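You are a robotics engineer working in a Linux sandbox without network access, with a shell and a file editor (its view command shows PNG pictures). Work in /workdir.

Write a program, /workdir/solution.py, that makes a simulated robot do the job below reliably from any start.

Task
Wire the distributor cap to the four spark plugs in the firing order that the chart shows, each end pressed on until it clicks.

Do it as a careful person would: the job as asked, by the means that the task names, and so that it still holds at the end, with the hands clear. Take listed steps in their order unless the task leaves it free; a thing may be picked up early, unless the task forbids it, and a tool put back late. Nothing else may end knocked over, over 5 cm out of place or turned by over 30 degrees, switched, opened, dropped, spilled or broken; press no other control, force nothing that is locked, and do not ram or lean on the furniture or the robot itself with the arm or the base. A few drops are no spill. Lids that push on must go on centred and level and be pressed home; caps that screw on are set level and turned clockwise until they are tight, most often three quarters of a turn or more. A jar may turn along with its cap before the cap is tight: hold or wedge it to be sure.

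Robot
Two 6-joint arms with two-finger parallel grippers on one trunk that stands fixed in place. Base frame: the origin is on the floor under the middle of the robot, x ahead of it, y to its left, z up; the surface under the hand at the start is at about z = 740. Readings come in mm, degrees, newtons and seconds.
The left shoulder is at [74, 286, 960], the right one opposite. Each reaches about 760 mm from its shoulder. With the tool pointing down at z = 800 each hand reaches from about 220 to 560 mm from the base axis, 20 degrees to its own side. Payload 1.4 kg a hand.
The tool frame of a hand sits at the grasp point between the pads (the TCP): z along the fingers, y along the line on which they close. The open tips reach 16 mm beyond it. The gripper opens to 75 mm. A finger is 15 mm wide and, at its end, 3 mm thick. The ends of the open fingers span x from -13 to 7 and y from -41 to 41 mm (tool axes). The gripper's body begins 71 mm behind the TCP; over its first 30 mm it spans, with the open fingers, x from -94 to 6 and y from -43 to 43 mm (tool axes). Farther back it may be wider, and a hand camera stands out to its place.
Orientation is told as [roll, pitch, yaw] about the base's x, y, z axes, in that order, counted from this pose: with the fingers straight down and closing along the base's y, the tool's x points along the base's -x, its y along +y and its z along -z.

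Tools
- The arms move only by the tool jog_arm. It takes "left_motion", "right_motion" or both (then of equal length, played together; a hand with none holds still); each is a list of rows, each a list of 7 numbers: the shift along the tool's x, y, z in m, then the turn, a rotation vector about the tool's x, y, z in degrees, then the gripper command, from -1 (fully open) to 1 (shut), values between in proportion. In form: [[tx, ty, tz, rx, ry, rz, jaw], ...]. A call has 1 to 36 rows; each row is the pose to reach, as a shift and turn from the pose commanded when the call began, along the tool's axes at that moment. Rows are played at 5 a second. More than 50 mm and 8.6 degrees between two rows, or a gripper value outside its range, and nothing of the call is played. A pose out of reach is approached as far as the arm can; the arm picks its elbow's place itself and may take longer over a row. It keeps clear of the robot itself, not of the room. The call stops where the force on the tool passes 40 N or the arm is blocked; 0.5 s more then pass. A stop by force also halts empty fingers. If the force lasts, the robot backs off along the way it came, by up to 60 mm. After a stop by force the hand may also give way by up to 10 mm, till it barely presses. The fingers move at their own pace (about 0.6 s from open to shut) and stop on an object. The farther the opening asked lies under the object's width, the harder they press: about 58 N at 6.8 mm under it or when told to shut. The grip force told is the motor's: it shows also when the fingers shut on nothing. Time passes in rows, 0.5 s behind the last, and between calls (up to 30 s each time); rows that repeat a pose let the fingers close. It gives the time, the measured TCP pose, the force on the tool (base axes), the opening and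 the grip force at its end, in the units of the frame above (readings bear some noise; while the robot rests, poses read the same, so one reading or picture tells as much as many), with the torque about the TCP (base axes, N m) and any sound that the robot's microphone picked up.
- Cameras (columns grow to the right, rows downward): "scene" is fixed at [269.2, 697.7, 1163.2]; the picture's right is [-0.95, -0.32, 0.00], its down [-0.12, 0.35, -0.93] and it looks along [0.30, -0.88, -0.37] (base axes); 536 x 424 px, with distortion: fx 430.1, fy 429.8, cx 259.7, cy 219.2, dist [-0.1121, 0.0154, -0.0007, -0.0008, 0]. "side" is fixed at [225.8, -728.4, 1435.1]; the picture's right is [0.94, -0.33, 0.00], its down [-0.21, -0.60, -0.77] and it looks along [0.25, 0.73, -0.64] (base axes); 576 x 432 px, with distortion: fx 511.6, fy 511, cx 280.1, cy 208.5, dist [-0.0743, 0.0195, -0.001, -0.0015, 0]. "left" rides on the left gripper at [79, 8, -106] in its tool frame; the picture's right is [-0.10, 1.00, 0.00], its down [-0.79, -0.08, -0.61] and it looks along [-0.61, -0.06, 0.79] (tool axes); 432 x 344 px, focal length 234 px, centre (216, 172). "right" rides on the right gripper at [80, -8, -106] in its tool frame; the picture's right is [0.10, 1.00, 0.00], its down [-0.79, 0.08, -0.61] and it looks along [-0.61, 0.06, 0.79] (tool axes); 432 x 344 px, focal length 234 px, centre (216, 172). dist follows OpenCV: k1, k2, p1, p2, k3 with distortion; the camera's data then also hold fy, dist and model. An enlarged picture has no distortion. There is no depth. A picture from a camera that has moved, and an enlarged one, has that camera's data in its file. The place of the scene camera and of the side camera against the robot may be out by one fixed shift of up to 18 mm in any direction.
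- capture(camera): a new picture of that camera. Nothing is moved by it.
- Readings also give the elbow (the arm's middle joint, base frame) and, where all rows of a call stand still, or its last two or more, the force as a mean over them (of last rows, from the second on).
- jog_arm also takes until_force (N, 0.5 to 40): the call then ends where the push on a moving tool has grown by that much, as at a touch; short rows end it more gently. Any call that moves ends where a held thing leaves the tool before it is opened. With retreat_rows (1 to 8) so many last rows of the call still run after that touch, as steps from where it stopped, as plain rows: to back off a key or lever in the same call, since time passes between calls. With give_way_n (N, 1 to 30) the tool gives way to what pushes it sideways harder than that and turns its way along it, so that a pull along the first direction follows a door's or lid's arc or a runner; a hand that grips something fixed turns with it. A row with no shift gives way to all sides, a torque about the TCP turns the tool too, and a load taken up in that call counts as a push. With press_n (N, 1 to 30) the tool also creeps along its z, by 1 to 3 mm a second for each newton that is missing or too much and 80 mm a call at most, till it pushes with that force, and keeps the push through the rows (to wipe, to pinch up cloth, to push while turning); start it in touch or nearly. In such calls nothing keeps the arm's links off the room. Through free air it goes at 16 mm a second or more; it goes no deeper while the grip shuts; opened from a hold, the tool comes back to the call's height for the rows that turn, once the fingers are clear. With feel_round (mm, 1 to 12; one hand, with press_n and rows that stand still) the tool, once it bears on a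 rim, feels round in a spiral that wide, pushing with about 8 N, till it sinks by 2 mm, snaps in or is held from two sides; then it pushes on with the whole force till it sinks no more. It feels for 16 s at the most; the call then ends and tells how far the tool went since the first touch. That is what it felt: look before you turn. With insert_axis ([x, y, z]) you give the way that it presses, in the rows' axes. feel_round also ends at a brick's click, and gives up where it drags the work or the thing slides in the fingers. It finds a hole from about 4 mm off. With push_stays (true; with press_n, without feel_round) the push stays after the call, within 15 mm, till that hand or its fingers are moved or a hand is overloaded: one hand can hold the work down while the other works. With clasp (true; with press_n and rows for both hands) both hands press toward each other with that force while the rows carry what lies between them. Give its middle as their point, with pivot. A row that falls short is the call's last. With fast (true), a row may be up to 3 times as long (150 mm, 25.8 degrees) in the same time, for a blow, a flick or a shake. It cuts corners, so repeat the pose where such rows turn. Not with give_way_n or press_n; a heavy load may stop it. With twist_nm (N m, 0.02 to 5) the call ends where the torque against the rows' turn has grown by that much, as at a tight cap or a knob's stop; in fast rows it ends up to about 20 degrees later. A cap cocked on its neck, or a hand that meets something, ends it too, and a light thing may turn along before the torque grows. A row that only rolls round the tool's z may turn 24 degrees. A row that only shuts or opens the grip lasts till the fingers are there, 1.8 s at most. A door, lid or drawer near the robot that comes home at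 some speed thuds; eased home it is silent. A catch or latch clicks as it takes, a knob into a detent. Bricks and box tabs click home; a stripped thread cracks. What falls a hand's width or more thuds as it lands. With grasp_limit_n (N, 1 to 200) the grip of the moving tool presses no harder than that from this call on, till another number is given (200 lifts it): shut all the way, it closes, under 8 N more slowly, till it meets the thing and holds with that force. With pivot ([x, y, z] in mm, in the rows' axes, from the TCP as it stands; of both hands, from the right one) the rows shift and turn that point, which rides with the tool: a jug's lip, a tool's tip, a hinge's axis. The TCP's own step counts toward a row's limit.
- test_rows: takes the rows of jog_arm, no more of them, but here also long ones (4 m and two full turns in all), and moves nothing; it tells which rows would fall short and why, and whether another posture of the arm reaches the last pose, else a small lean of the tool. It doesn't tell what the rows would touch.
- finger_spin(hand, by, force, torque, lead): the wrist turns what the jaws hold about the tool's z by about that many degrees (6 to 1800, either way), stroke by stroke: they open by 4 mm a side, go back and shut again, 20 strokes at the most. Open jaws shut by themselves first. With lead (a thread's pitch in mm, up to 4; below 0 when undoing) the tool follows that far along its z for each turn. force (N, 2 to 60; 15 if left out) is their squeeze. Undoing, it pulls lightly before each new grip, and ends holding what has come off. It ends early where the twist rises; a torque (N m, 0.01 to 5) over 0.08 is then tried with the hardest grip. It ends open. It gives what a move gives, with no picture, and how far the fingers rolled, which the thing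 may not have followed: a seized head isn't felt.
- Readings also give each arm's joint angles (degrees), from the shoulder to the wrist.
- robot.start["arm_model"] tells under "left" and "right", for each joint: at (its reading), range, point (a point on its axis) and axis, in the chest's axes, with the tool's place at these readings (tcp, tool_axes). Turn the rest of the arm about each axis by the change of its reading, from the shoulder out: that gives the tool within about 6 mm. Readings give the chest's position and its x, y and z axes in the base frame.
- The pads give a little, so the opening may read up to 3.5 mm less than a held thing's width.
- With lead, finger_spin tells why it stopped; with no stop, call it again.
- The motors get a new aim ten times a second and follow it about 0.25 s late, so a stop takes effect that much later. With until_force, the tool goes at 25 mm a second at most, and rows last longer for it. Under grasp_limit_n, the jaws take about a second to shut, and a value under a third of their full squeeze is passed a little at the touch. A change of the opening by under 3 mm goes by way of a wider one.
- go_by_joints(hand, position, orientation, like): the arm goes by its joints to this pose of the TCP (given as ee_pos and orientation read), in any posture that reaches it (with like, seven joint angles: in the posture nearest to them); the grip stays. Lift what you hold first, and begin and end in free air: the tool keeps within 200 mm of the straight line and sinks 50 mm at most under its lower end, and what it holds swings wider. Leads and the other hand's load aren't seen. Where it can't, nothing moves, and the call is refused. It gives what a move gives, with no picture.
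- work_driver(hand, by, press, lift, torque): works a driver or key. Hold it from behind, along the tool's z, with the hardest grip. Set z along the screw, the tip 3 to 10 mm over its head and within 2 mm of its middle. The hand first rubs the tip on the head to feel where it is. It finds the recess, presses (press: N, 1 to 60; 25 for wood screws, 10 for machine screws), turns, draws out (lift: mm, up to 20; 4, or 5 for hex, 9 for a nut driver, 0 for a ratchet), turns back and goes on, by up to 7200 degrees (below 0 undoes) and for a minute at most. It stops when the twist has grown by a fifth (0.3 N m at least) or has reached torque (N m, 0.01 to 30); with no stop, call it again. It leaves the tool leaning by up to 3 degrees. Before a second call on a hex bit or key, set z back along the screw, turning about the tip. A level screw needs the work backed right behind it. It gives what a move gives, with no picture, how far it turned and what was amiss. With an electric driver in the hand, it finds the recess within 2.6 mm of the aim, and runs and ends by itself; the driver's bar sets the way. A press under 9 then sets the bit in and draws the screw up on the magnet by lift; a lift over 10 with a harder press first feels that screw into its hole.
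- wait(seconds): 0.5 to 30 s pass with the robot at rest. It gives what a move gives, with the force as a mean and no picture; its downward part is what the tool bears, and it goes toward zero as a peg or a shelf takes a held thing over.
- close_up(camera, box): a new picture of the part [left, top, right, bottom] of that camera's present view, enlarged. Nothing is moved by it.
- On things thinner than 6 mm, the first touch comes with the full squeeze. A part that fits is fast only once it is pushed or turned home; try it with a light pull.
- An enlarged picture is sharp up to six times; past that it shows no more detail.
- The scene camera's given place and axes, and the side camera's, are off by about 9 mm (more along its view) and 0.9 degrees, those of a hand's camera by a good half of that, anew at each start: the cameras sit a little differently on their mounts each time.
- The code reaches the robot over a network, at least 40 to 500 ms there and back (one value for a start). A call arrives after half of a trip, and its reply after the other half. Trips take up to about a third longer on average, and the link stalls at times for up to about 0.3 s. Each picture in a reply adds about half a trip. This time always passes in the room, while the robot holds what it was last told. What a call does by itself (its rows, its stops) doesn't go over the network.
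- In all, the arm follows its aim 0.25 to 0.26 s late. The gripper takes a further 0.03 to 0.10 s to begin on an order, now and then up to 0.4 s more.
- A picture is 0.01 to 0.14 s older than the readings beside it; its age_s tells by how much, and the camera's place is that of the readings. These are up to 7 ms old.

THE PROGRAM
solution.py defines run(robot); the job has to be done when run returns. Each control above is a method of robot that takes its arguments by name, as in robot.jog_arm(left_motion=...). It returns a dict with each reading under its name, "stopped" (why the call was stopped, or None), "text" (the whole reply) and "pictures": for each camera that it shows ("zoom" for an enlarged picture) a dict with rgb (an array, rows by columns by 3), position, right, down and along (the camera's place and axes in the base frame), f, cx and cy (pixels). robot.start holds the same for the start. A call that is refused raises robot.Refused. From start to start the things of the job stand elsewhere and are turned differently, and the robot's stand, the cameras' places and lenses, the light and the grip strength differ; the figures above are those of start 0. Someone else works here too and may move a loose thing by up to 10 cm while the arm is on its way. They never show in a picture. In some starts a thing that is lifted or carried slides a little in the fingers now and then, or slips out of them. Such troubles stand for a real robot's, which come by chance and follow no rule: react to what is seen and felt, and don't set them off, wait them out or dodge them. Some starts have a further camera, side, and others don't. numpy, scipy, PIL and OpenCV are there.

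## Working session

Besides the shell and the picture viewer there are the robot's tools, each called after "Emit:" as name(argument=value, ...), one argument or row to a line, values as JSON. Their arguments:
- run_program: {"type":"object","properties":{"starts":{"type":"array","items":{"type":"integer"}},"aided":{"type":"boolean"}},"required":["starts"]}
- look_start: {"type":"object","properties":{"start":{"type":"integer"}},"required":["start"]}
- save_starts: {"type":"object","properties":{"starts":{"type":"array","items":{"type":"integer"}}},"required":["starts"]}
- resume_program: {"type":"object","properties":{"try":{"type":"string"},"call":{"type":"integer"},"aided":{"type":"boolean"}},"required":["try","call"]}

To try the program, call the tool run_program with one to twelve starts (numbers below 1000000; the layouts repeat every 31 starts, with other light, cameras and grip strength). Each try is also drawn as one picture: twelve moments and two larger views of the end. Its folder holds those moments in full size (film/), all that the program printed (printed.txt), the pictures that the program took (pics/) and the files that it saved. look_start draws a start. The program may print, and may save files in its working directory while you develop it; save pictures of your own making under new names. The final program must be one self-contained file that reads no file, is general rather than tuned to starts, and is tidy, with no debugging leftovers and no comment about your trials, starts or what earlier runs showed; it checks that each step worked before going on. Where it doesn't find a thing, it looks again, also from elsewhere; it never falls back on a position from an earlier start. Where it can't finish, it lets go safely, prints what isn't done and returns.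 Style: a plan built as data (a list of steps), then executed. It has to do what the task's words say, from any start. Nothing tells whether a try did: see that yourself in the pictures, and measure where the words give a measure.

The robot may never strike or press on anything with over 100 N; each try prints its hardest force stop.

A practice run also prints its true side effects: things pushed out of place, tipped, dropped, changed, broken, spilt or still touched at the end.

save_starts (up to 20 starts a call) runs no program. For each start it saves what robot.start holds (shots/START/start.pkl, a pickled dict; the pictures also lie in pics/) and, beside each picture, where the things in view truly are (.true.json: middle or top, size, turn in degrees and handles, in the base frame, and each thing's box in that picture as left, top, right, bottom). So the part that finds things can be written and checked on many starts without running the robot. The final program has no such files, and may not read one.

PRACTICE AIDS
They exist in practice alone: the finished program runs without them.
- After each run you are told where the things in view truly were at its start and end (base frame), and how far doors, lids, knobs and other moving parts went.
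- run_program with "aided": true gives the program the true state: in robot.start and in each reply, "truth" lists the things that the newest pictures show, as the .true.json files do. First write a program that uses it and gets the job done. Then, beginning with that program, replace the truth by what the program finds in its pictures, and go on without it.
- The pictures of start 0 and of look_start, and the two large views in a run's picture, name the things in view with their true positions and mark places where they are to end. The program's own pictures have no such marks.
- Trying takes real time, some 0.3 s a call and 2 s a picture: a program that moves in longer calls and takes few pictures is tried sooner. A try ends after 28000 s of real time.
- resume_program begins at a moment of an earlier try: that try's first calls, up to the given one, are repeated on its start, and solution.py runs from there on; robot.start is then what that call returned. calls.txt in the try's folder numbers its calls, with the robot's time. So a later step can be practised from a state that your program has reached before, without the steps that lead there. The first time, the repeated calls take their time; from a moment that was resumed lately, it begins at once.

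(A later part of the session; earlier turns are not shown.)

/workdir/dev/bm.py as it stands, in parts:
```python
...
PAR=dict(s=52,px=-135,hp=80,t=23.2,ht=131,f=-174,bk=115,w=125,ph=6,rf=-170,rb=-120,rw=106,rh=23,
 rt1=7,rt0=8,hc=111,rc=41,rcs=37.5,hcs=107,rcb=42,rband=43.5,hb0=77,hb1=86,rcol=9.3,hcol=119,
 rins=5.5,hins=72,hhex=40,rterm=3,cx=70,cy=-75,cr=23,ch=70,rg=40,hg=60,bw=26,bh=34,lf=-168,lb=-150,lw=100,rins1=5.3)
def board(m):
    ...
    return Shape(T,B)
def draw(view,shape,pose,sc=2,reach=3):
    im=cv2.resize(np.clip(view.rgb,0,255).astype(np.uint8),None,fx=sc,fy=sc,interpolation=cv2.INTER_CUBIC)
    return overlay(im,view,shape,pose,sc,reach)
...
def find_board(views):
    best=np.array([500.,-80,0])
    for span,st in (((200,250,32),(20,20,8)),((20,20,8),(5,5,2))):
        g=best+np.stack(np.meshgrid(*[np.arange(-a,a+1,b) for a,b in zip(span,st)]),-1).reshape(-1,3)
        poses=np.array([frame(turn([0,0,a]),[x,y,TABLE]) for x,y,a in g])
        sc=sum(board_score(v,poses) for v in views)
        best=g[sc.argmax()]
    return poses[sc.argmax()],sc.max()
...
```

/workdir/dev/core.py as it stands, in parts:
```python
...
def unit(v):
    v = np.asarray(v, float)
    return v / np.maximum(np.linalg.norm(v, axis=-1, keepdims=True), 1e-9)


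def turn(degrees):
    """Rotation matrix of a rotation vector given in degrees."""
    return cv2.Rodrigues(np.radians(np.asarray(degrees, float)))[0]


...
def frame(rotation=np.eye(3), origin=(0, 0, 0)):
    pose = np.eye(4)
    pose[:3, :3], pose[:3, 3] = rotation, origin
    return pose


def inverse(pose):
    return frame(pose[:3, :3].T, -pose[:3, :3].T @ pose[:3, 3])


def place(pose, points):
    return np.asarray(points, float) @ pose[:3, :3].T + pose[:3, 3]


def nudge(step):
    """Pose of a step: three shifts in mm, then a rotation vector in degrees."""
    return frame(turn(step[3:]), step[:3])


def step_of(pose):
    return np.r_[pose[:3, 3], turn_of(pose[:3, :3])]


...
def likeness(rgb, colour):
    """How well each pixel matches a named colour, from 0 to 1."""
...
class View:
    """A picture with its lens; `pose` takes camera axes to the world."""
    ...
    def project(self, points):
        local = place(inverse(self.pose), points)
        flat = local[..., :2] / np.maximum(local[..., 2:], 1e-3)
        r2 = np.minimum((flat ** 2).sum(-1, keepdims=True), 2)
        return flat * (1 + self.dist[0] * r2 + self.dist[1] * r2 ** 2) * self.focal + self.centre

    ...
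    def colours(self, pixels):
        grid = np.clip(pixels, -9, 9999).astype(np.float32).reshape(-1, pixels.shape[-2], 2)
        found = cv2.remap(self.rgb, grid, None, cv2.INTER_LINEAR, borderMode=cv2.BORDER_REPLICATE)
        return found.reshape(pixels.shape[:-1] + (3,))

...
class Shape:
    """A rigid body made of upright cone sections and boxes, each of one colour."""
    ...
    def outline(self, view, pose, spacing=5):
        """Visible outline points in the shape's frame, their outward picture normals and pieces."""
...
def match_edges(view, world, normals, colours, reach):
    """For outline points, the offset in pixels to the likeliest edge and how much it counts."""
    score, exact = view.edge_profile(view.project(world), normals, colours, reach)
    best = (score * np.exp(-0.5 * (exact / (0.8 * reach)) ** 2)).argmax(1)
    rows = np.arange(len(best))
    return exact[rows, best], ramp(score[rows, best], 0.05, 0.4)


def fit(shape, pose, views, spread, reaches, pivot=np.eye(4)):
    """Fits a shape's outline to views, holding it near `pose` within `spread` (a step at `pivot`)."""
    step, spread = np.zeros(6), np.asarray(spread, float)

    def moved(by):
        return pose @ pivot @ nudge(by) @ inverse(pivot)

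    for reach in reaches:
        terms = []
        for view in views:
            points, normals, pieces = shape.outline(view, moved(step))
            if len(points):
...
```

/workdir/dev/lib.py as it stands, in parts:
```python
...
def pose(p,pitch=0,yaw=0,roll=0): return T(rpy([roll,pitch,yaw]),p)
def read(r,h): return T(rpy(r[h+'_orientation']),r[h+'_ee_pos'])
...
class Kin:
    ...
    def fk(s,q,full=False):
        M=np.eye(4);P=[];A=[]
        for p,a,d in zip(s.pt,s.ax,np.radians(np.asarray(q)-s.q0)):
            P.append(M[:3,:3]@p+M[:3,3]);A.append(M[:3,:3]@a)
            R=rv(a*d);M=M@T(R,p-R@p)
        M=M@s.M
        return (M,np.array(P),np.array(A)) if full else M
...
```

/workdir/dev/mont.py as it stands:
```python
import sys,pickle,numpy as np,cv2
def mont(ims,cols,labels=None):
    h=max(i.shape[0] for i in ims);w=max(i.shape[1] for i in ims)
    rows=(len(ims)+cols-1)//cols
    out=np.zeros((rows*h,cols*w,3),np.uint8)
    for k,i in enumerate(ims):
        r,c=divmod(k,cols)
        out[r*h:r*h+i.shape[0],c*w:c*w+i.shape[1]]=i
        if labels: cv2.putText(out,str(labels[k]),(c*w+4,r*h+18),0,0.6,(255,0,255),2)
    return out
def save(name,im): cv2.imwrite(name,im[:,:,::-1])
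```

```bash
cd /workdir; cat >> dev/core.py <<'E'


def search(shape, pose, views, spread, blurs, pivot=np.eye(4)):
    """Rough placing of a shape: random steps, narrowed to those whose outline parts the colours best."""
    chance = np.random.default_rng(0)
    spread = np.asarray(spread, float)
    mean, scatter = np.zeros(6), np.diag((1.3 * spread) ** 2)
    telling = [c for c in set(shape.colours) if c not in ("plain", "metal", "none")]
    maps = [{c: likeness(view.rgb, c) for c in telling} for view in views]

    def moved(by):
        return pose @ pivot @ nudge(by) @ inverse(pivot)

    for blur in blurs:
        trials = chance.multivariate_normal(mean, scatter, 800)
        score, count = np.zeros(len(trials)), 1
        for view, likes in zip(views, maps):
            points, normals, pieces = shape.outline(view, moved(mean), 7)
            pixels = view.project(place(moved(mean), points))
            slopes = np.array([view.project(place(moved(mean + 0.1 * e), points)) - pixels for e in np.eye(6)]) / 0.1
            at = pixels + np.tensordot(trials - mean, slopes, 1)
            for colour in telling:
                own = shape.colours[pieces] == colour
                if own.any():
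                    soft = cv2.GaussianBlur(likes[colour], (0, 0), 0.6 * blur)
                    inner, outer = (cv2.remap(soft, (at[:, own] + s * normals[own]).astype(np.float32), None,
                                              cv2.INTER_LINEAR, borderMode=cv2.BORDER_REPLICATE) for s in (-blur, blur))
                    score, count = score + (inner - outer).sum(1), count + own.sum()
        best = trials[np.argsort(0.002 * ((trials / spread) ** 2).sum(1) - score / count)[:40]]
        mean, scatter = best.mean(0), 1.5 * np.cov(best.T) + np.diag((0.02 * spread) ** 2)
    return moved(mean)
E
python3 - <<'E'
s=open('/workdir/dev/core.py').read()
s=s.replace('''def fit(shape, pose, views, spread, reaches, pivot=np.eye(4)):
    """Fits a shape's outline to views, holding it near `pose` within `spread` (a step at `pivot`)."""
    step, spread = np.zeros(6), np.asarray(spread, float)
''','''def fit(shape, pose, views, spread, reaches, pivot=np.eye(4), first=None):
    """Fits a shape's outline to views, holding it near `pose` within `spread` (a step at `pivot`)."""
    step = np.zeros(6) if first is None else step_of(inverse(pose @ pivot) @ first @ pivot)
    spread = np.asarray(spread, float)
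''')
open('/workdir/dev/core.py','w').write(s)
E
cat > dev/t3.py <<'E'
import sys,json,time,glob;sys.path.insert(0,'/workdir/dev')
from bm import *
from mont import *
import lib
np.set_printoptions(suppress=True,precision=1,linewidth=200)
S=board(PAR);data=[]
for run in sorted(glob.glob('/workdir/runs/007*')):
    L=pickle.load(open(run+'/log.pkl','rb'));st=L[0][2]
    Bs=[]
    for c in ('scene','side'):
        v=View(st['pictures'][c]);B,_=find_board([v]);pv=inverse(B)@v.pose
        G=search(S,B,[v],[10,10,10,2,2,4],[8,6,5,4,3,2,2,1.5]);G,s,_=fit(S,B,[v],[15,15,15,4,4,4],[4,3,2,2],pv,G);Bs.append(G);print(c,round(s,2),step_of(G))
    B=frame(origin=np.r_[(Bs[0][:2,3]+Bs[1][:2,3])/2,740]);o=''
    for k,(name,kw,r) in enumerate(L):
        if name!='capture':continue
        h=kw['camera'];pics=[r['pictures'][h]]
        if k+1<len(L) and L[k+1][0]=='close_up':pics.append(L[k+1][2]['pictures']['zoom'])
        V=[View(p) for p in pics];pv=inverse(B)@V[0].pose;sp=[10,10,10,2.5,2.5,2.5]
        G=search(S,B,V[:1],sp,[14,12,10,8,6,5,4,3,2,2],pv)
        G,s,_=fit(S,B,V[:1],sp,[6,4,3,2],pv,G)
        G,s,_=fit(S,B,V,sp,[5,3,2,2],pv,G)
        o+=f' {h[0]}{s:.2f}'
        data.append(dict(run=run,h=h,pics=pics,G=G,B=B,s=s,q=np.array(r[h+'_joint angles'])[lib.IDX],r={a:b for a,b in r.items() if a!='pictures'},model=st['arm_model'][h]))
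    print(o)
pickle.dump(data,open('/workdir/dev/cal.pkl','wb'))
E
time python3 dev/t3.py
```

```text
scene 0.32 [485.9 -67.9 748.7  -0.4  -2.    4.2]
side 0.64 [507.1 -68.  762.2   0.1   0.5  -0.3]
 r0.43 r0.51 r0.41 r0.66 r0.45 r0.21 r0.58 r0.47 r0.44 r0.25 r0.62 r0.45 r0.54 r0.45 r0.59 l0.47 l0.57 l0.66 l0.62 l0.17 l0.68 l0.64 l0.57 l0.28 l0.55 l0.37 l0.34 l0.24 l0.50
scene 0.71 [ 502.4 -177.6  741.7   -0.9   -0.4   -0.3]
side 0.65 [ 498.5 -179.7  740.8    0.2    0.    -0.2]
 r0.45 r0.40 r0.41 r0.67 r0.32 r0.10 r0.45 r0.28 r0.48 r0.30 r0.40 r0.32 r0.56 r0.32 r0.51 l0.38 l0.56 l0.27 l0.43 l0.28 l0.53 l0.35 l0.47 l0.32 l0.45
scene 0.46 [579.2 -63.8 764.1  -2.   -4.1  -4.4]
side 0.45 [566.5 -71.9 731.6  -0.8  -2.9   1.6]
 r0.67 r0.52 r0.53 r0.66 r0.55 r0.17 r0.59 r0.50 r0.50 r0.38 r0.59 r0.38 r0.41 r0.46 r0.62 l0.52 l0.57 l0.46 l0.12 l0.47 l0.51 l0.60 l0.32 l0.59 l0.30 l0.35 l0.24 l0.44
scene 0.67 [445.4 -63.6 750.1   0.3  -0.1   0.2]
side 0.33 [450.6 -61.2 743.9  -0.3  -0.5  -0.3]
 r0.43 r0.43 r0.52 r0.62 r0.55 r0.10 r0.61 r0.50 r0.53 r0.31 r0.63 r0.52 r0.57 r0.51 r0.50 l0.44 l0.54 l0.44 l0.63 l0.62 l0.18 l0.59 l0.56 l0.53 l0.30 l0.56 l0.24 l0.25 l0.18 l0.32
real	0m38.863s
user	1m2.926s
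sys	0m0.403s
```

```bash
cd /workdir; python3 - <<'E'
s=open('/workdir/dev/bm.py').read()
a=s.index('PAR=');b=s.index('def draw')
s=s[:a]+'''import os,json
PAR=dict(s=52,px=-135,hp=80,t=23.2,ht=131,f=-174,bk=118,w=125,ph=6,rf=-170,rb=-120,rw=106,rh=23,
 rt1=7,rt0=8,hc=109.5,rc=40,rcs=37,hcs=104,rcs2=39.3,hcs2=107.5,rcb=41,rband=43.2,hb0=74,hb1=82,hb2=85,rcol=9.3,hcol=118.5,hcol0=110,
 rins=5.5,hins=72,hhex=40,rterm=2.8,cx=80,cy=-78,cr=23,ch=66,rg=40,hg=60,bw=26,bh=34,lf=-169.5,lb=-149,lw=100,rins1=5.1,rins2=4,hins1=70)
if os.path.exists('/workdir/dev/par.json'):PAR.update(json.load(open('/workdir/dev/par.json')))
def board(m):
    T=[]
    for k in range(4):
        xy=(m['px'],(1.5-k)*m['s'])
        T+=[('plain',xy,[(m['rh'],9.5),(m['hhex'],9)]),('white',xy,[(m['hhex'],m['rins']),(m['hins1'],m['rins1']),(m['hins'],m['rins2'])]),('metal',xy,[(m['hins'],m['rterm']),(m['hp'],m['rterm'])])]
    for a in(-1,1):
        for b in(-1,1): T.append(('red',(a*m['t'],b*m['t']),[(m['hc']-2,m['rt0']),(m['ht'],m['rt1'])]))
    T.append(('white',(-m['t'],-m['t']),[(m['hcol0'],m['rcol']),(m['hcol'],m['rcol'])]))
    T.append(('red',(0,0),[(m['hb0'],m['rband']),(m['hb1'],m['rband']),(m['hb2'],m['rcb']),(m['hcs'],m['rc']),(m['hcs2'],m['rcs2']),(m['hc'],m['rcs'])]))
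    T.append(('plain',(0,0),[(m['bh'],13),(50,13),(m['hg'],m['rg']),(m['hb0'],m['rg'])]))
    T.append(('plain',(0,0),[(m['hc'],7),(m['hc']+10,7)]))
    T.append(('black',(m['cx'],m['cy']),[(m['ph'],m['cr']),(m['ch'],m['cr'])]))
    B=[('blue',(m['f'],-m['w'],0),(m['bk'],m['w'],m['ph'])),('plain',(m['rf'],-m['rw'],m['ph']),(m['rb'],m['rw'],m['rh'])),('plain',(-m['bw'],-m['bw'],m['ph']),(m['bw'],m['bw'],m['bh'])),
       ('white',(m['lf'],-m['lw'],m['rh']),(m['lb'],m['lw'],m['rh']+0.1))]
    return Shape(T,B)
'''+s[b:]
open('/workdir/dev/bm.py','w').write(s)
E
cat > dev/refine.py <<'E'
from bm import *
def carry(S,S2,p,k):
    out=p.copy();n=len(S.cones);c=k<n
    a,b=S.cones[k[c]],S2.cones[k[c]];u=(p[c,2]-a[:,2])/(a[:,3]-a[:,2]);d=unit(p[c,:2]-a[:,:2])
    out[c,:2]=b[:,:2]+d*(b[:,4]+u*(b[:,5]-b[:,4]))[:,None];out[c,2]=b[:,2]+u*(b[:,3]-b[:,2])
    if (~c).any():
        a,b=S.boxes[k[~c]-n],S2.boxes[k[~c]-n];out[~c]=b[:,0]+(p[~c]-a[:,0])/(a[:,1]-a[:,0])*(b[:,1]-b[:,0])
    return out
def refine(make,par,free,data,reaches,spread=(10,10,10,3,3,3)):
    for reach in reaches:
        S=make(par);S2=[make(dict(par,**{f:par[f]+.05})) for f in free];H=np.eye(len(free))*3;g=np.zeros(len(free))
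        for d in data:
            d['G'],d['s'],_=fit(S,d['G'],d['V'],spread,[reach,max(2,reach-2)])
            if d['s']<.22:continue
            G=d['G'];A=[];Bm=[];R=[];W=[]
            for v in d['V']:
                p,n,k=S.outline(v,G)
                if not len(p):continue
                u=v.project(place(G,p));o,w=match_edges(v,place(G,p),n,S.colours[k],reach)
                A.append(np.array([((v.project(place(G,carry(S,s,p,k)))-u)*n).sum(1)/.05 for s in S2]).T)
                Bm.append(np.array([((v.project(place(G@nudge(e*.01),p))-u)*n).sum(1)/.01 for e in np.eye(6)]).T)
                R.append(o);W.append(w/(1+(o/(.45*reach))**2)**2)
            A,Bm,R,W=map(np.concatenate,(A,Bm,R,W))
            K=np.linalg.inv(Bm.T@(Bm*W[:,None])+np.diag(np.array(spread,float)**-2));C=A.T@(Bm*W[:,None])
            H+=A.T@(A*W[:,None])-C@K@C.T;g+=A.T@(W*R)-C@K@(Bm.T@(W*R))
        for f,x in zip(free,np.linalg.solve(H,g)):par[f]+=float(np.clip(x,-1.5,1.5))
        print(reach,np.mean([d['s'] for d in data]).round(3))
    print(' '.join(f'{f}={par[f]:.2f}({e:.2f})' for f,e in zip(free,np.sqrt(np.diag(np.linalg.inv(H))))))
E
cat > dev/t4.py <<'E'
import sys,json,time,glob;sys.path.insert(0,'/workdir/dev')
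from refine import *
from mont import *
data=pickle.load(open('/workdir/dev/cal.pkl','rb'))
for d in data:d['V']=[View(p) for p in d['pics']]
free=[k for k in PAR if k not in 's rf rb rw rg hg bw bh hcs hcs2 hins1 ph hb2'.split()]
refine(board,PAR,free,data,[6,5,4,4,3,3,2,2])
json.dump(PAR,open('/workdir/dev/par.json','w'))
S=board(PAR)
I=[i for i,d in enumerate(data) if len(d['V'])>1][2::9][:6]
save('/workdir/view/a.png',mont([draw(data[i]['V'][1],S,data[i]['G'],1.5) for i in I],3,[f"{i} {data[i]['s']:.2f}" for i in I]))
for d in data:del d['V']
pickle.dump(data,open('/workdir/dev/cal.pkl','wb'))
E
export OMP_NUM_THREADS=1; time python3 dev/t4.py
```

```text
6 0.501
5 0.555
4 0.573
4 0.579
3 0.582
3 0.586
2 0.587
2 0.586
px=-135.28(0.08) hp=79.67(0.07) t=22.96(0.02) ht=130.54(0.06) f=-174.90(0.10) bk=115.51(0.18) w=124.61(0.06) rh=24.21(0.08) rt1=7.26(0.02) rt0=8.14(0.04) hc=108.24(0.11) rc=39.54(0.05) rcs=35.86(0.26) rcs2=37.89(0.09) rcb=39.68(0.10) rband=42.50(0.05) hb0=74.61(0.05) hb1=82.32(0.21) rcol=9.26(0.02) hcol=117.98(0.06) hcol0=110.29(0.06) rins=5.78(0.02) hins=71.56(0.06) hhex=39.58(0.07) rterm=2.57(0.02) cx=81.19(0.13) cy=-75.02(0.06) cr=25.19(0.04) ch=60.68(0.11) lf=-171.03(0.09) lb=-150.19(0.09) lw=103.76(0.08) rins1=4.91(0.02) rins2=4.40(0.03)
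real	0m59.002s
user	0m57.193s
sys	0m1.116s
```

View /workdir/view/a.png

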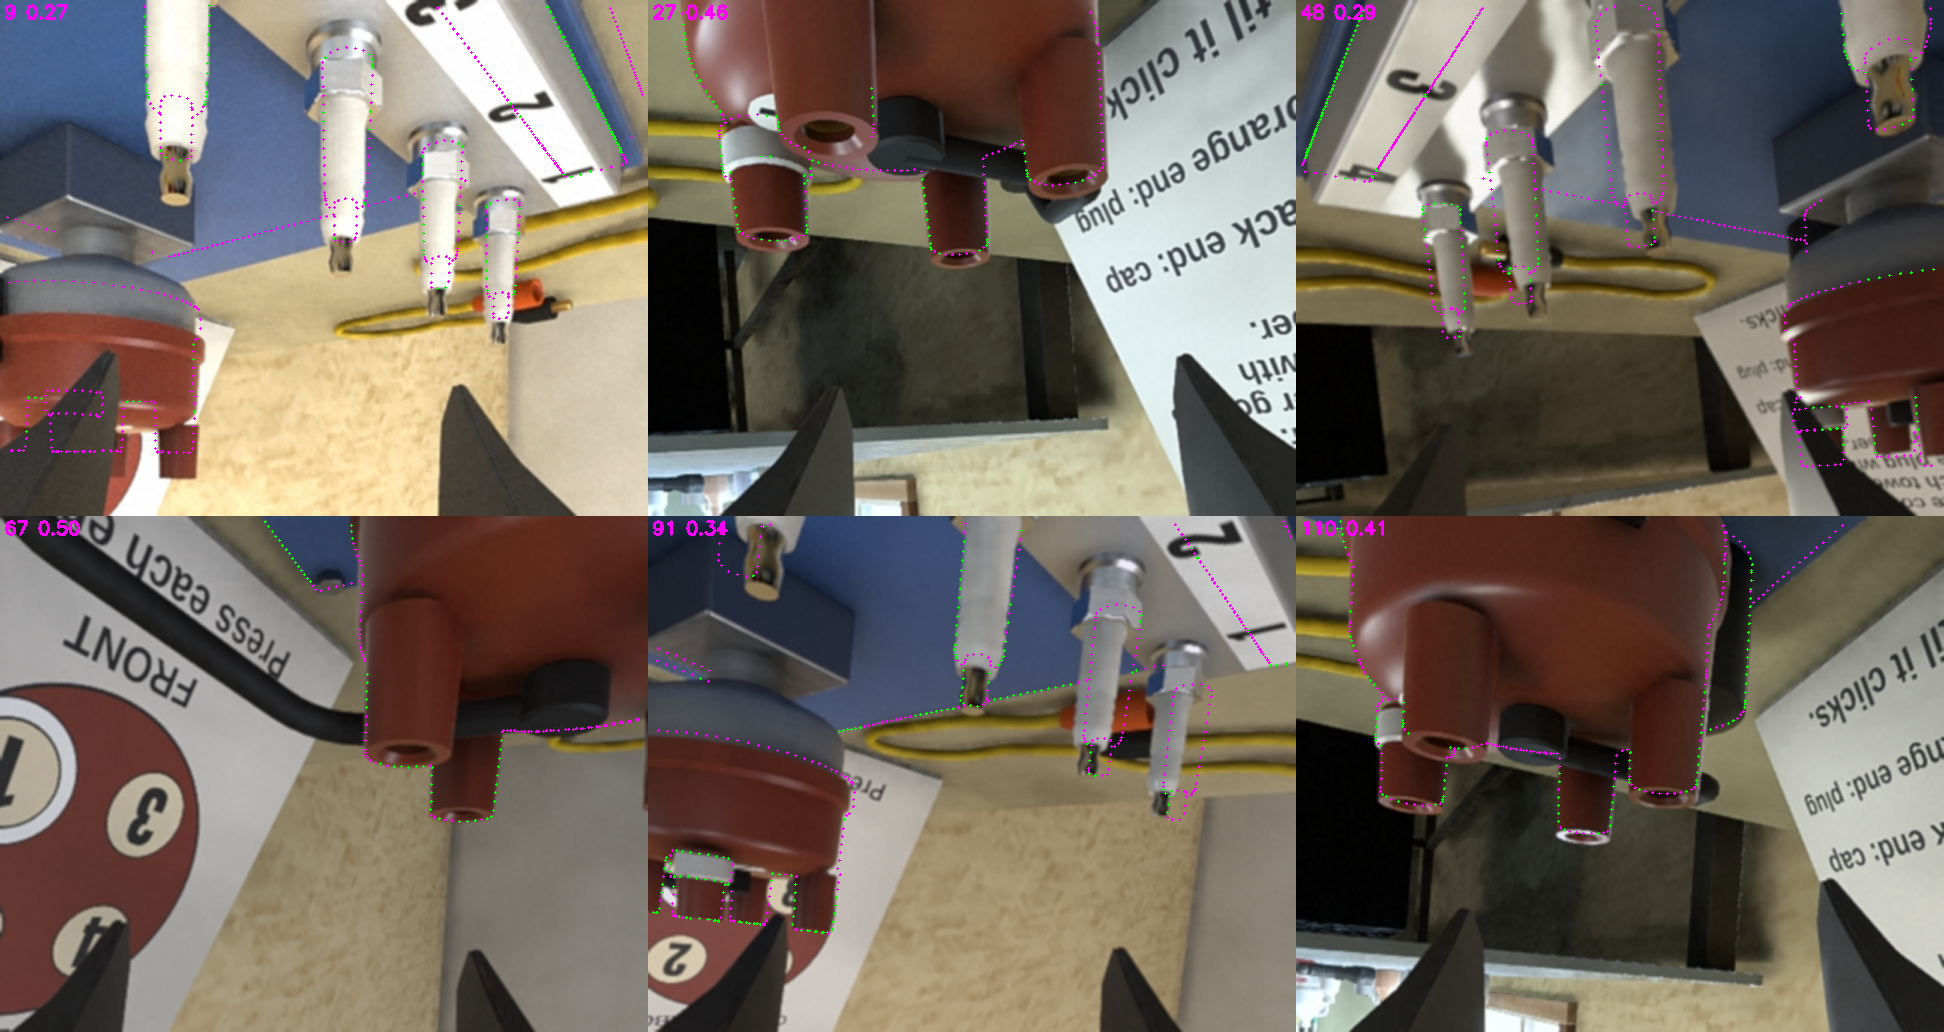

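```bash
cd /workdir; cat > dev/t5.py <<'E'
import sys,json,time,glob;sys.path.insert(0,'/workdir/dev')
from refine import *
from mont import *
import lib
from scipy.optimize import least_squares
np.set_printoptions(suppress=True,precision=1,linewidth=200)
data=pickle.load(open('/workdir/dev/cal.pkl','rb'))
S=board(PAR)
for d in data:
    d['V']=[View(p) for p in d['pics']];d['C']=d['V'][0].pose
    k=lib.Kin(d['model']);M,P,A=k.fk(d['q'],True);d['P'],d['A']=P,A
    hand=M[:3,3]-M[:3,2]*110-M[:3,0]*40
    ms=[(P[2],1.2,2),((P[2]+P[3])/2,.5,3),(P[3],.4,3),(P[4],.4,4),(hand,.9,6)]
    d['tau']=np.array([sum(m*9.81e-3*A[i]@np.cross(c-P[i],[0,0,-1]) for c,m,j in ms if j>i) for i in range(6)])
    d['fkerr']=step_of(inverse(M)@lib.read(d['r'],d['h']))
print('fk err',np.abs([d['fkerr'] for d in data]).max(0))
def pred(d,x,comp):
    C=d['C']@nudge(x[6:12]);dq=x[:6]+comp*d['tau']
    for i in range(5,-1,-1):
        R=turn(d['A'][i]*dq[i]);C=frame(R,d['P'][i]-R@d['P'][i])@C
    return C
def meas(d):
    G,s,H=fit(S,d['G'],d['V'],[10,10,10,3,3,3],[2],inverse(d['G'])@d['C'])
    d['cam']=inverse(G)@d['C'];d['H']=H;d['s']=s
for d in data:meas(d)
runs=sorted({d['run'] for d in data})
def unpack(x,d):
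    i=runs.index(d['run']);y=x[i*39:(i+1)*39];j=3+18*(d['h']=='left')
    return frame(turn([0,0,y[2]]),d['B'][:3,3]+[y[0],y[1],0]),y[j:j+12],y[j+12:j+18]
def err(x,d):
    B,a,c=unpack(x,d);return step_of(inverse(pred(d,a,c))@B@d['cam'])
pr=np.tile(np.r_[15,15,.01,np.tile([3,3,3,3,3,3,5,5,5,.7,.7,.7,.001,.5,.5,1,1,1],2)],len(runs))
x=np.zeros(len(pr))
for it in range(3):
    good=[d for d in data if d['s']>(.56 if it==0 else .45)]
    for ri in range(len(runs)):
        g=[d for d in good if d['run']==runs[ri]];sl=slice(ri*39,ri*39+39)
        def res(y):
            z=x.copy();z[sl]=y
            return np.r_[np.concatenate([err(z,d)/[1,1,1,.3,.3,.3] for d in g]),y/pr[sl]]
        x[sl]=least_squares(res,x[sl],loss='soft_l1',max_nfev=12).x
    for d in data:
        B,a,c=unpack(x,d);G0=d['C']@inverse(pred(d,a,c))@B;pv=inverse(G0)@d['C'];sp=[3,3,3,1,1,1]
        G=search(S,G0,d['V'][:1],sp,[5,4,3,2,2],pv);G,s,_=fit(S,G0,d['V'][:1],sp,[4,3,2],pv,G);G,s,_=fit(S,G0,d['V'],[6,6,6,2,2,2],[5,3,2,2],pv,G)
        if s>d['s']-.01:d['G']=G;meas(d)
    print(it,len(good),np.mean([d['s'] for d in data]))
np.set_printoptions(precision=2)
for ri in range(len(runs)):
    y=x[ri*39:ri*39+39];B=[d for d in data if d['run']==runs[ri]][0]['B'];print(runs[ri][-8:],B[:2,3]+y[:2]);print(y[3:21]);print(y[21:])
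np.set_printoptions(precision=1)
for d in data[:54]:print(d['h'][0],round(d['s'],2),err(x,d),d['q'].round(),d['tau'])
E=np.array([err(x,d) for d in data if d['s']>.45]);print(len(E),np.sqrt((E**2).mean(0)).round(2))
for d in data:del d['V']
pickle.dump(data,open('/workdir/dev/cal.pkl','wb'))
E
export OMP_NUM_THREADS=1; time python3 dev/t5.py
```

```text
fk err [0.8 0.8 0.6 0.1 0.1 0.1]
0 67 0.6351379695303059
1 98 0.6425988320177735
2 99 0.6424594226236608
_start20 [491.69 -63.01]
[-0.59  2.19 -1.43  3.55 -0.38  1.99  2.05  3.36  1.58 -0.79  0.27  0.23  0.   -0.12  0.19  0.19  0.23 -0.  ]
[ 1.54 -1.91  2.95 -0.49  4.41  2.3  -8.85  1.4   0.54  0.27 -0.    0.1  -0.    0.08 -0.23  0.76  0.41  0.  ]
_start21 [ 506.09 -166.67]
[-1.02 -2.73  1.93 -3.27 -2.41 -3.83  1.25  2.2  -9.19 -0.35  0.21 -0.05 -0.    0.18 -0.04  0.68  0.    0.  ]
[-0.35  2.39 -1.1   1.3   1.35 -1.4   2.01 -2.84  2.52  0.11 -0.18 -0.14  0.   -0.15  0.11 -0.05  0.49  0.  ]
7_start4 [542.69 -65.35]
[ -0.48  -1.56   0.98   1.29  -1.01  -0.78   2.15 -10.03   4.27  -0.2   -0.3   -0.45  -0.     0.08  -0.02   0.63   0.61  -0.01]
[-0.43  0.58  1.09  2.28  1.36  3.75  0.94  4.18 11.07 -0.2  -0.47 -0.7  -0.   -0.08 -0.    0.29  0.13 -0.01]
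7_start9 [454.01 -70.5 ]
[ 0.29 -3.79  3.3  -3.24  1.85  1.03  2.86 -3.62 -3.46  0.76 -0.45 -0.42 -0.    0.22 -0.2   1.19  0.63  0.  ]
[-1.89  2.86 -1.5   3.88 -1.97  4.43  0.91  3.6   8.73 -0.85 -1.03 -1.35  0.   -0.12  0.14  0.21  1.98 -0.  ]
r 0.77 [ 0.9  0.2 -0.5 -0.1 -0.3  0.1] [18.  8. 98. 70. 92. 18.] [ 0.   6.3  5.1  0.2 -0.  -0. ]
r 0.8 [ 0.2  2.   0.5  0.1 -0.6 -0.1] [29. 27. 82. 70. 90. 29.] [0.  9.  4.9 0.1 0.  0. ]
r 0.52 [ 0.2  0.7  0.4 -0.  -0.3 -0.1] [ 26.  20.  93.  68.  90. -19.] [ 0.   7.9  4.9  0.1 -0.  -0. ]
r 0.77 [ 0.3  0.2 -0.2  0.  -0.3  0.1] [26. 13. 96. 64. 97. 51.] [ 0.   7.1  5.1  0.3 -0.  -0. ]
r 0.73 [2.  4.  0.6 0.2 0.1 0.1] [ 8. 32. 93. 64. 89.  8.] [ 0.   9.   4.4 -0.1  0.   0. ]
r 0.2 [-2.3 -6.1  0.1 -1.5 -0.7  0.6] [ 16.  33.  99.  56.  95. -33.] [ 0.   9.   4.1 -0.1 -0.1 -0. ]
r 0.79 [-1.6 -1.9 -0.3 -0.6  0.2 -0. ] [ 23. -21. 142.   5.  84.  -5.] [0.  2.7 5.9 1.2 0.  0. ]
r 0.63 [-1.1 -1.3  0.2 -0.2  0.2 -0. ] [ 22.  -9. 155. -22.  84.  -4.] [ 0.   3.5  4.8  1.3  0.  -0. ]
r 0.68 [-3.8 -2.1  0.4 -0.   0.2  0. ] [ 40.  -1. 149. -20. 110.  15.] [ 0.   4.5  4.7  1.2 -0.1 -0. ]
r 0.61 [-1.2 -0.7 -1.   0.   0.2 -0. ] [ 25.  -1. 148. -20.  70. -15.] [ 0.   4.5  4.7  1.2  0.1 -0. ]
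r 0.72 [-0.7 -1.  -1.3 -0.3  0.1 -0.2] [ 25. -11. 137.   3.  70. -15.] [ 0.   3.9  5.7  1.2  0.1 -0. ]
r 0.57 [ 0.9 -0.   0.9  0.1  0.3 -0. ] [ 21.  10. 120.  -4.  74. -12.] [ 0.   7.1  5.6  1.2  0.1 -0. ]
r 0.7 [0.4 0.7 1.6 0.2 0.1 0.3] [ 13.  22. 102.  22.  44. -46.] [ 0.   8.7  5.4  0.8  0.3 -0. ]
r 0.63 [-0.3  0.7 -0.1  0.2 -0.1  0.2] [ 14.  25.  99.  11.  53. -31.] [ 0.   9.3  5.6  1.   0.2 -0. ]
r 0.71 [ 2.2  0.2 -1.3  0.  -0.3 -0.2] [ 18.   7.  87.  59.  59. -44.] [ 0.   6.5  5.5  0.7  0.2 -0. ]
l 0.78 [ 0.6 -1.9 -0.1  0.1  0.4 -0.8] [41. 27. 73. 76. 93. 41.] [ 0.   9.   5.   0.2  0.  -0. ]
l 0.72 [ 0.4  0.7  2.   0.2  0.2 -1.2] [44. 41. 60. 79. 90. -0.] [ 0.  10.7  4.9  0.1 -0.   0. ]
l 0.8 [ 2.5 -2.   0.1  0.1  0.7 -0.7] [46. 38. 60. 79. 99. 70.] [ 0.  10.5  5.   0.2 -0.   0. ]
l 0.76 [ 1.4  0.   1.  -0.2  0.1 -1.1] [29. 43. 74. 71. 86. 28.] [ 0.  10.6  4.6 -0.1  0.1  0. ]
l 0.3 [ 1.1 -2.  -1.2 -0.7  0.6 -1.2] [ 36.  48.  73.  69.  92. -13.] [ 0.  11.   4.5 -0.1 -0.  -0. ]
l 0.69 [-1.3  0.9 -1.   0.1 -0.   0.3] [ 50.   2. 123.   2. 105.  11.] [ 0.   6.   5.7  1.2 -0.1  0. ]
l 0.79 [-0.6  0.7  0.1 -0.1 -0.3  0.1] [ 50.  11. 134. -19. 106.  12.] [ 0.   6.6  4.9  1.2 -0.1 -0. ]
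l 0.75 [-0.3 -1.7 -0.5 -0.1 -0.   0.2] [ 58.  23. 117.  -6. 125.  28.] [ 0.   8.4  5.   1.1 -0.2  0. ]
l 0.74 [-0.9 -0.2  1.7 -0.  -0.2  0.2] [ 49.  19. 125. -19.  90.   0.] [ 0.   7.8  4.9  1.2  0.  -0. ]
l 0.68 [-1.9  0.1  0.3  0.2 -0.2  0.3] [ 49.   9. 118.  -2.  89.  -1.] [0.  7.1 5.7 1.2 0.  0. ]
l 0.45 [-0.9  1.5 -1.3 -1.  -0.3  0.6] [41. 27. 97.  0. 90.  0.] [ 0.   9.7  5.8  1.3  0.  -0. ]
l 0.58 [ 0.8  3.4 -0.1  0.3 -0.2  0.3] [ 33.  34.  87.  13.  57. -27.] [ 0.  10.6  5.7  1.1  0.2  0. ]
l 0.46 [ 0.9 -0.3 -3.1 -1.6 -0.4  0.5] [ 32.  38.  81.  10.  67. -17.] [ 0.  11.2  5.8  1.2  0.1 -0. ]
l 0.67 [-2.6  0.4 -0.6 -0.   0.6 -0.2] [ 40.  23.  68.  54.  71. -24.] [ 0.   9.1  5.6  0.9  0.1 -0. ]
r 0.52 [-1.2  6.3  2.6  0.6  0.1  0.1] [ -0.   3. 103.  69.  90.  -0.] [ 0.   5.5  5.1  0.3 -0.  -0. ]
r 0.5 [ 3.7  6.3  1.   0.9 -0.8  0. ] [15. 18. 96. 67. 90. 15.] [0.  7.6 4.9 0.1 0.  0. ]
r 0.68 [ 2.5 -0.2  0.5 -0.  -0.1  0.1] [ 10.  13. 102.  65.  90. -36.] [ 0.   6.8  4.9  0.1 -0.  -0. ]
r 0.83 [ 0.1 -4.8 -2.6 -0.6 -0.1  0.1] [ 10.   4. 106.  61.  96.  34.] [ 0.   5.8  5.1  0.3 -0.  -0. ]
r 0.72 [-0.5 -2.3 -0.5 -0.7 -0.1  0.1] [-7. 32. 94. 64. 91. -7.] [ 0.   8.9  4.3 -0.1 -0.   0. ]
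r 0.11 [-1.8 -4.   0.9 -0.2 -0.3  0.1] [  0.  29. 107.  52.  97. -49.] [ 0.   8.3  4.1 -0.  -0.1 -0. ]
r 0.74 [ 0.1  1.  -1.7 -0.   0.1  0. ] [ -4. -27. 144.  13.  63. -22.] [ 0.   1.8  5.8  1.1  0.1 -0. ]
r 0.68 [-1.7  0.3 -1.3  0.   0.  -0. ] [ -4. -15. 158. -14.  63. -21.] [ 0.   2.6  4.9  1.2  0.1 -0. ]
r 0.7 [-0.3 -0.8 -0.6  0.   0.3 -0.2] [ 19. -15. 160. -19.  93.   2.] [ 0.   2.6  4.8  1.2 -0.  -0. ]
r 0.65 [-0.4 -0.2  0.3  0.1  0.3  0.1] [  3.  -8. 152.  -8.  53. -32.] [ 0.   3.5  4.7  1.   0.2 -0. ]
r 0.75 [ 0.9  0.4  0.6  0.1  0.2 -0. ] [  2. -18. 140.  15.  52. -33.] [ 0.   2.9  5.6  1.   0.2 -0. ]
r 0.57 [-0.5 -1.4  0.6 -0.5 -0.  -0.3] [  4.   5. 124.   1.  61. -23.] [ 0.   6.3  5.5  1.1  0.1 -0. ]
r 0.72 [-0.2  0.8  2.1  0.1  0.3 -0.2] [ -1.  22. 100.  39.  38. -66.] [ 0.   8.4  5.2  0.6  0.4 -0. ]
r 0.67 [-0.5 -4.6 -2.5 -2.1 -0.5  0.3] [ -0.  23. 100.  22.  44. -45.] [ 0.   8.9  5.4  0.9  0.3 -0. ]
r 0.73 [ 1.9  1.5 -0.   0.2 -0.2  0. ] [  0.   5.  87.  71.  53. -64.] [ 0.   6.   5.2  0.5  0.3 -0. ]
l 0.64 [-3.1  5.2 -0.1 -0.   0.6  0.1] [39. 58. 47. 82. 84. 39.] [ 0.  12.2  4.8 -0.1  0.1  0. ]
l 0.61 [ 0.6 -0.2 -1.  -0.4 -0.  -0.2] [ 59.  19. 101.   9. 113.  19.] [ 0.   8.7  5.8  1.2 -0.1 -0. ]
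l 0.56 [ 1.5  0.5  0.8 -0.1 -0.2 -0.1] [ 60.  26. 112.  -9. 114.  18.] [ 0.   9.   5.2  1.2 -0.1 -0. ]
l 0.6 [-0.3 -1.4  0.2  0.3  0.1  0. ] [ 66.  39.  90.   9. 129.  34.] [ 0.  10.9  5.4  1.  -0.2 -0. ]
l 0.57 [ 0.4 -0.6  0.2  0.1 -0.3 -0.1] [ 59.  33. 104. -11.  97.   5.] [ 0.  10.1  5.3  1.2 -0.  -0. ]
l 0.54 [-2.6 -0.7 -1.4 -0.3 -0.   0.5] [58. 25. 96.  4. 97.  5.] [ 0.   9.6  5.8  1.2 -0.  -0. ]
l 0.41 [-3.5 -0.4  0.1 -0.5 -0.   0.5] [50. 42. 72. 10. 97.  5.] [ 0.  11.9  6.   1.3 -0.  -0. ]
l 0.51 [ 1.7  6.6  4.5  1.7 -0.3 -0.1] [ 42.  47.  66.  17.  64. -20.] [ 0.  12.3  5.9  1.2  0.1 -0. ]
l 0.39 [ 1.6  4.6  4.4  1.9 -1.2  0.7] [ 42.  53.  55.  19.  74. -11.] [ 0.  13.1  6.   1.2  0.1 -0. ]
l 0.55 [-0.4 -0.5 -0.3  0.   0.6  0.1] [ 49.  46.  30.  66.  77. -16.] [ 0.  11.5  5.2  1.   0.1 -0. ]
100 [1.6 2.  1.2 0.5 0.3 0.3]
real	1m34.097s
user	1m32.879s
sys	0m1.281s
```

```bash
cd /workdir; export OMP_NUM_THREADS=1; sed -i 's/\[6,5,4,4,3,3,2,2\]/[4,4,3,3,2,2,2]/' dev/t4.py; sed -i "s/if d\['s'\]<.22:continue/if d['s']<.45:continue/" dev/refine.py; python3 dev/t4.py
```

```text
4 0.643
4 0.645
3 0.643
3 0.642
2 0.642
2 0.641
2 0.642
px=-135.26(0.07) hp=79.91(0.06) t=22.99(0.02) ht=130.62(0.05) f=-174.84(0.08) bk=114.97(0.16) w=124.64(0.05) rh=24.28(0.07) rt1=7.21(0.02) rt0=8.15(0.04) hc=108.11(0.13) rc=39.42(0.05) rcs=35.05(0.27) rcs2=36.14(0.12) rcb=40.20(0.10) rband=42.65(0.05) hb0=74.73(0.05) hb1=81.95(0.21) rcol=9.28(0.02) hcol=118.08(0.06) hcol0=110.35(0.05) rins=5.76(0.02) hins=71.78(0.05) hhex=39.58(0.06) rterm=2.55(0.01) cx=80.97(0.12) cy=-74.97(0.06) cr=25.27(0.04) ch=60.47(0.10) lf=-170.86(0.08) lb=-150.09(0.08) lw=103.66(0.08) rins1=4.96(0.01) rins2=4.38(0.02)
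```

View /workdir/view/a.png

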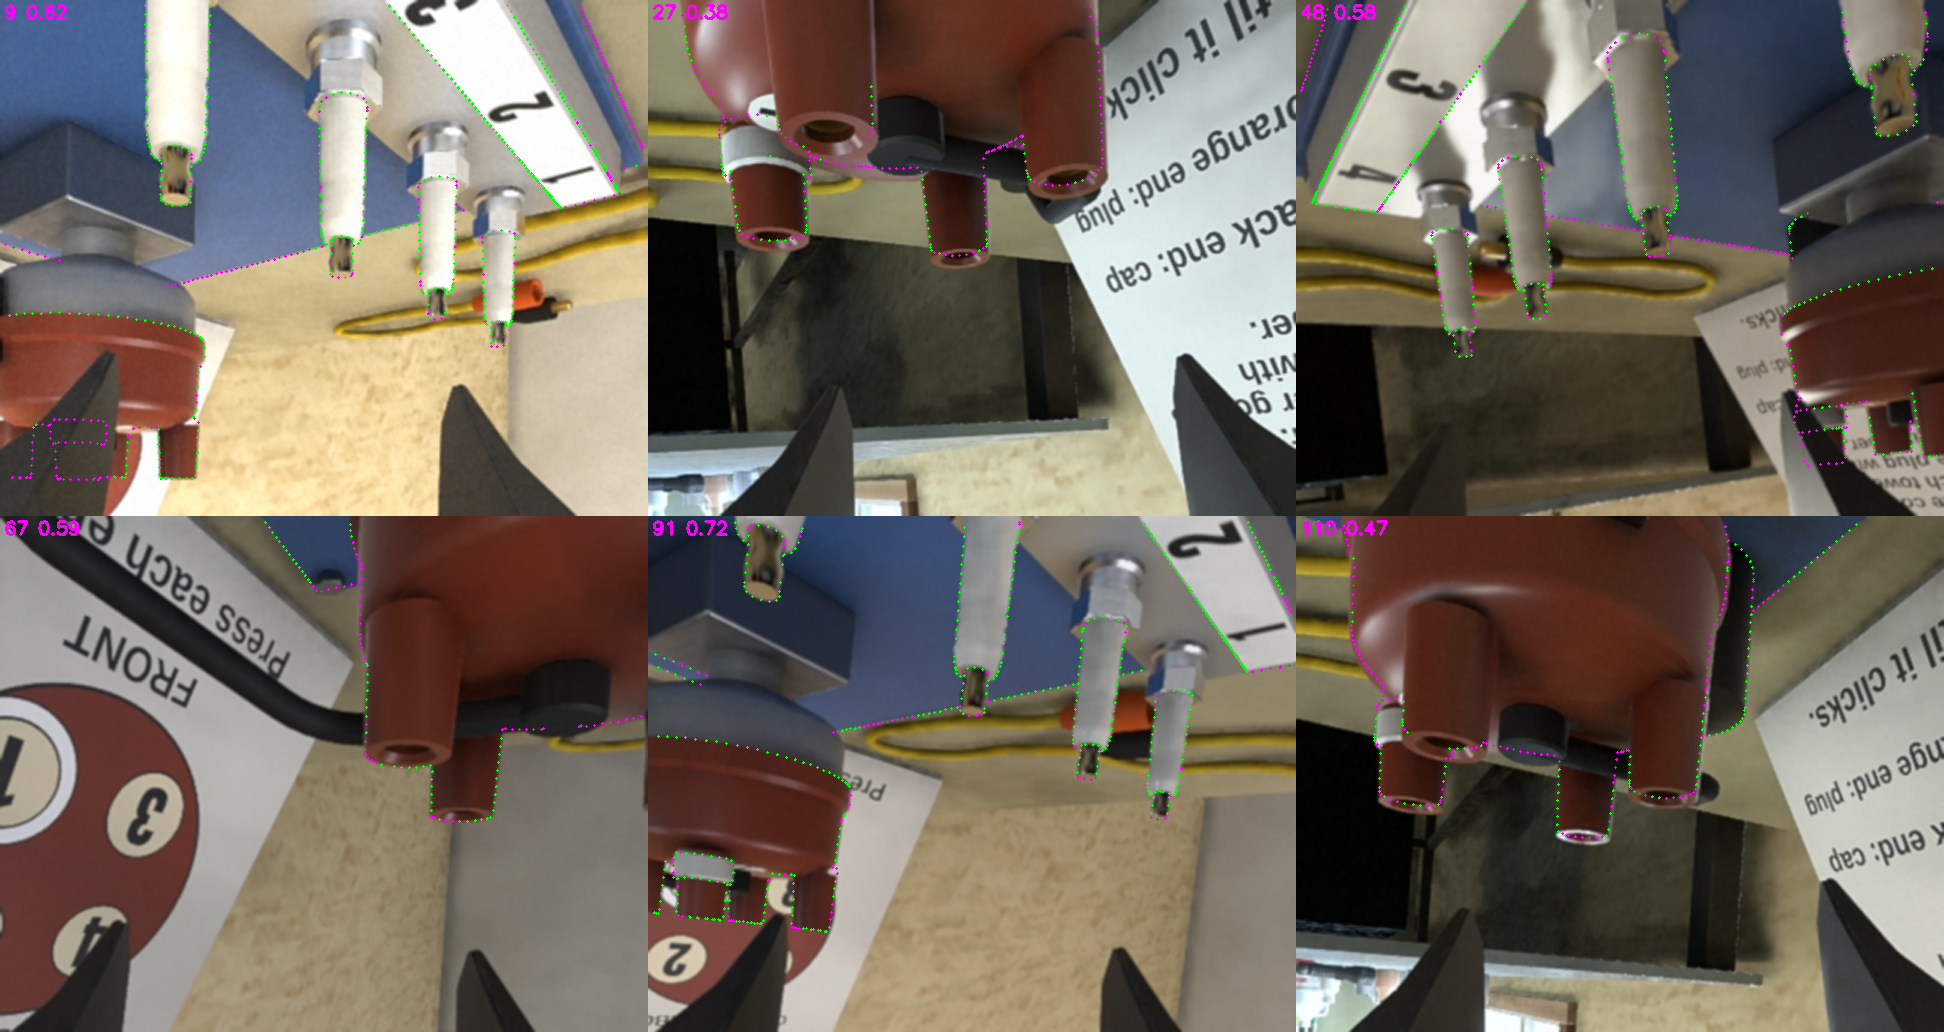

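```bash
cd /workdir; cat > dev/t6.py <<'E'
import sys,json,time,glob;sys.path.insert(0,'/workdir/dev')
from bm import *
from mont import *
import lib
np.set_printoptions(suppress=True,precision=1,linewidth=200)
class Tracing:
    colours=np.array(['black'])
    def __init__(s,line):
        s.line=np.array(line,float)
    def outline(s,view,pose,spacing=3):
        P=[];N=[]
        for side in (1,-1):
            L=s.line*[1,side,1];px=view.project(place(pose,L))
            for a,b,u,v in zip(L,L[1:],px,px[1:]):
                n=max(1,int(np.linalg.norm(v-u)/spacing));t=(np.arange(n)[:,None]+.5)/n
                P.append(a+t*(b-a));N.append(np.tile(side*unit(v-u)@np.array([[0,-1],[1,0]]),(n,1)))
        P,N=np.concatenate(P),np.concatenate(N)
        return P,N,np.zeros(len(P),int)
D=[]
for i in range(31):
    d=pickle.load(open(f'/workdir/shots/{i}/start.pkl','rb'))
    for h in ('left','right'):
        v=View(d['pictures'][h]);v.pose=inverse(lib.read(d,h))@v.pose
        v.pose[:3,3]=[79.5,8 if h=='left' else -8,-106.5];D.append(dict(v=v,G=np.eye(4),h=h))
# inner edge from the back to the tip, then outer edge
line=np.array([[-55,37.5,-30],[-32,37.5,-8],[-13,37.5,14],[5,37.5,16],[6,40,16],[6,43,5],[6,47,-8],[6,53,-22],[6,60,-36],[6,67,-50]],float)
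def inits():
    for d in D:
        T=Tracing(line);G=search(T,np.eye(4),[d['v']],[5,5,5,.3,.3,.3],[10,8,6,4,3,2,2],d['v'].pose)
        d['G'],d['s'],_=fit(T,np.eye(4),[d['v']],[5,5,5,.3,.3,.3],[6,4,3],d['v'].pose,G)
inits()
for it,reach in enumerate([8,8,6,6,4,4,3,3,2,2,2,2]):
    if it in(3,6):inits()
    T=Tracing(line);obs=[]
    for d in D:
        d['G'],d['s'],_=fit(T,np.eye(4),[d['v']],[5,5,5,.3,.3,.3],[reach,max(2,reach-2)],d['v'].pose,d['G'])
    m=np.mean([step_of(d['G']) for d in D],0)
    H=np.zeros((30,30));g=np.zeros(30)
    for d in D:
        v=d['v'];p,n,k=T.outline(v,d['G']);w=place(d['G'],p);o,wt=match_edges(v,w,n,T.colours[k],reach);goal=(v.project(w)*n).sum(1)+o
        d['G']=d['G']@inverse(nudge(m));u=v.project(place(d['G'],p));r=goal-(u*n).sum(1);wt=wt/(1+(o/(.5*reach))**2)**2
        sg=np.sign(p[:,1]);pp=p*np.c_[np.ones(len(p)),sg,np.ones(len(p))]
        a,b=line[:-1],line[1:];t=np.clip(((pp[:,None]-a)*(b-a)).sum(-1)/((b-a)**2).sum(-1),0,1);seg=np.linalg.norm(a+t[...,None]*(b-a)-pp[:,None],axis=-1).argmin(1);t=t[np.arange(len(p)),seg]
        J=np.zeros((len(p),10,3))
        for ax in range(3):
            e=np.eye(3)[ax]*.01*(sg[:,None] if ax==1 else 1);s=((v.project(place(d['G'],p+e))-u)*n).sum(1)/.01
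            J[np.arange(len(p)),seg,ax]+=s*(1-t);J[np.arange(len(p)),seg+1,ax]+=s*t
        J=J.reshape(-1,30);H+=J.T@(J*wt[:,None]);g+=J.T@(wt*r)
    pr=np.ones((10,3))*1.0;pr[:4,1]=1e6;pr[3:,2]=1e6;pr[5:,0]=30
    line+=np.linalg.solve(H+np.diag(pr.ravel()),g).reshape(10,3)
    print(reach,np.mean([d['s'] for d in D]).round(3),m)
print(line.round(1).tolist());print(np.std([step_of(d['G']) for d in D],0),np.sort([d['s'] for d in D]).round(2)[:12]*100)
T=Tracing(line);I=list(np.argsort([d['s'] for d in D])[[0,1,2,10,30,60]])
save('/workdir/view/a.png',mont([draw(D[i]['v'],T,D[i]['G'],2)[220:520,120:740] for i in I],3,I))
E
export OMP_NUM_THREADS=1; time python3 dev/t6.py
```

```text
8 0.45 [ 0.4  0.1 -9.3 -0.   0.   0. ]
8 0.884 [ 0.5  0.1  0.6 -0.  -0.   0. ]
6 0.904 [ 0.   0.1 -0.1 -0.  -0.   0. ]
6 0.925 [ 0.2  0.2 -0.6 -0.  -0.   0. ]
4 0.926 [ 0.   0.2 -0.1 -0.  -0.   0. ]
4 0.926 [ 0.   0.2 -0.  -0.  -0.   0. ]
3 0.925 [-0.   0.2 -0.1 -0.  -0.   0. ]
3 0.924 [ 0.   0.2 -0.  -0.  -0.   0. ]
2 0.924 [ 0.   0.2 -0.  -0.  -0.   0. ]
2 0.924 [ 0.   0.2 -0.  -0.  -0.   0. ]
2 0.923 [ 0.   0.2 -0.  -0.  -0.   0. ]
2 0.923 [ 0.   0.2 -0.  -0.  -0.   0. ]
[[-43.5, 37.5, -43.6], [-26.0, 37.5, -16.3], [-11.4, 37.5, 5.6], [2.6, 37.5, 16.0], [6.0, 40.2, 16.0], [9.0, 40.1, 5.0], [6.6, 44.1, -8.0], [9.4, 45.7, -22.0], [8.5, 52.8, -36.0], [8.6, 58.5, -50.0]]
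[4.3 2.2 5.3 0.2 0.1 0.1] [37. 81. 84. 85. 85. 88. 88. 89. 90. 91. 91. 91.]
real	0m11.666s
user	0m11.540s
sys	0m0.112s
```

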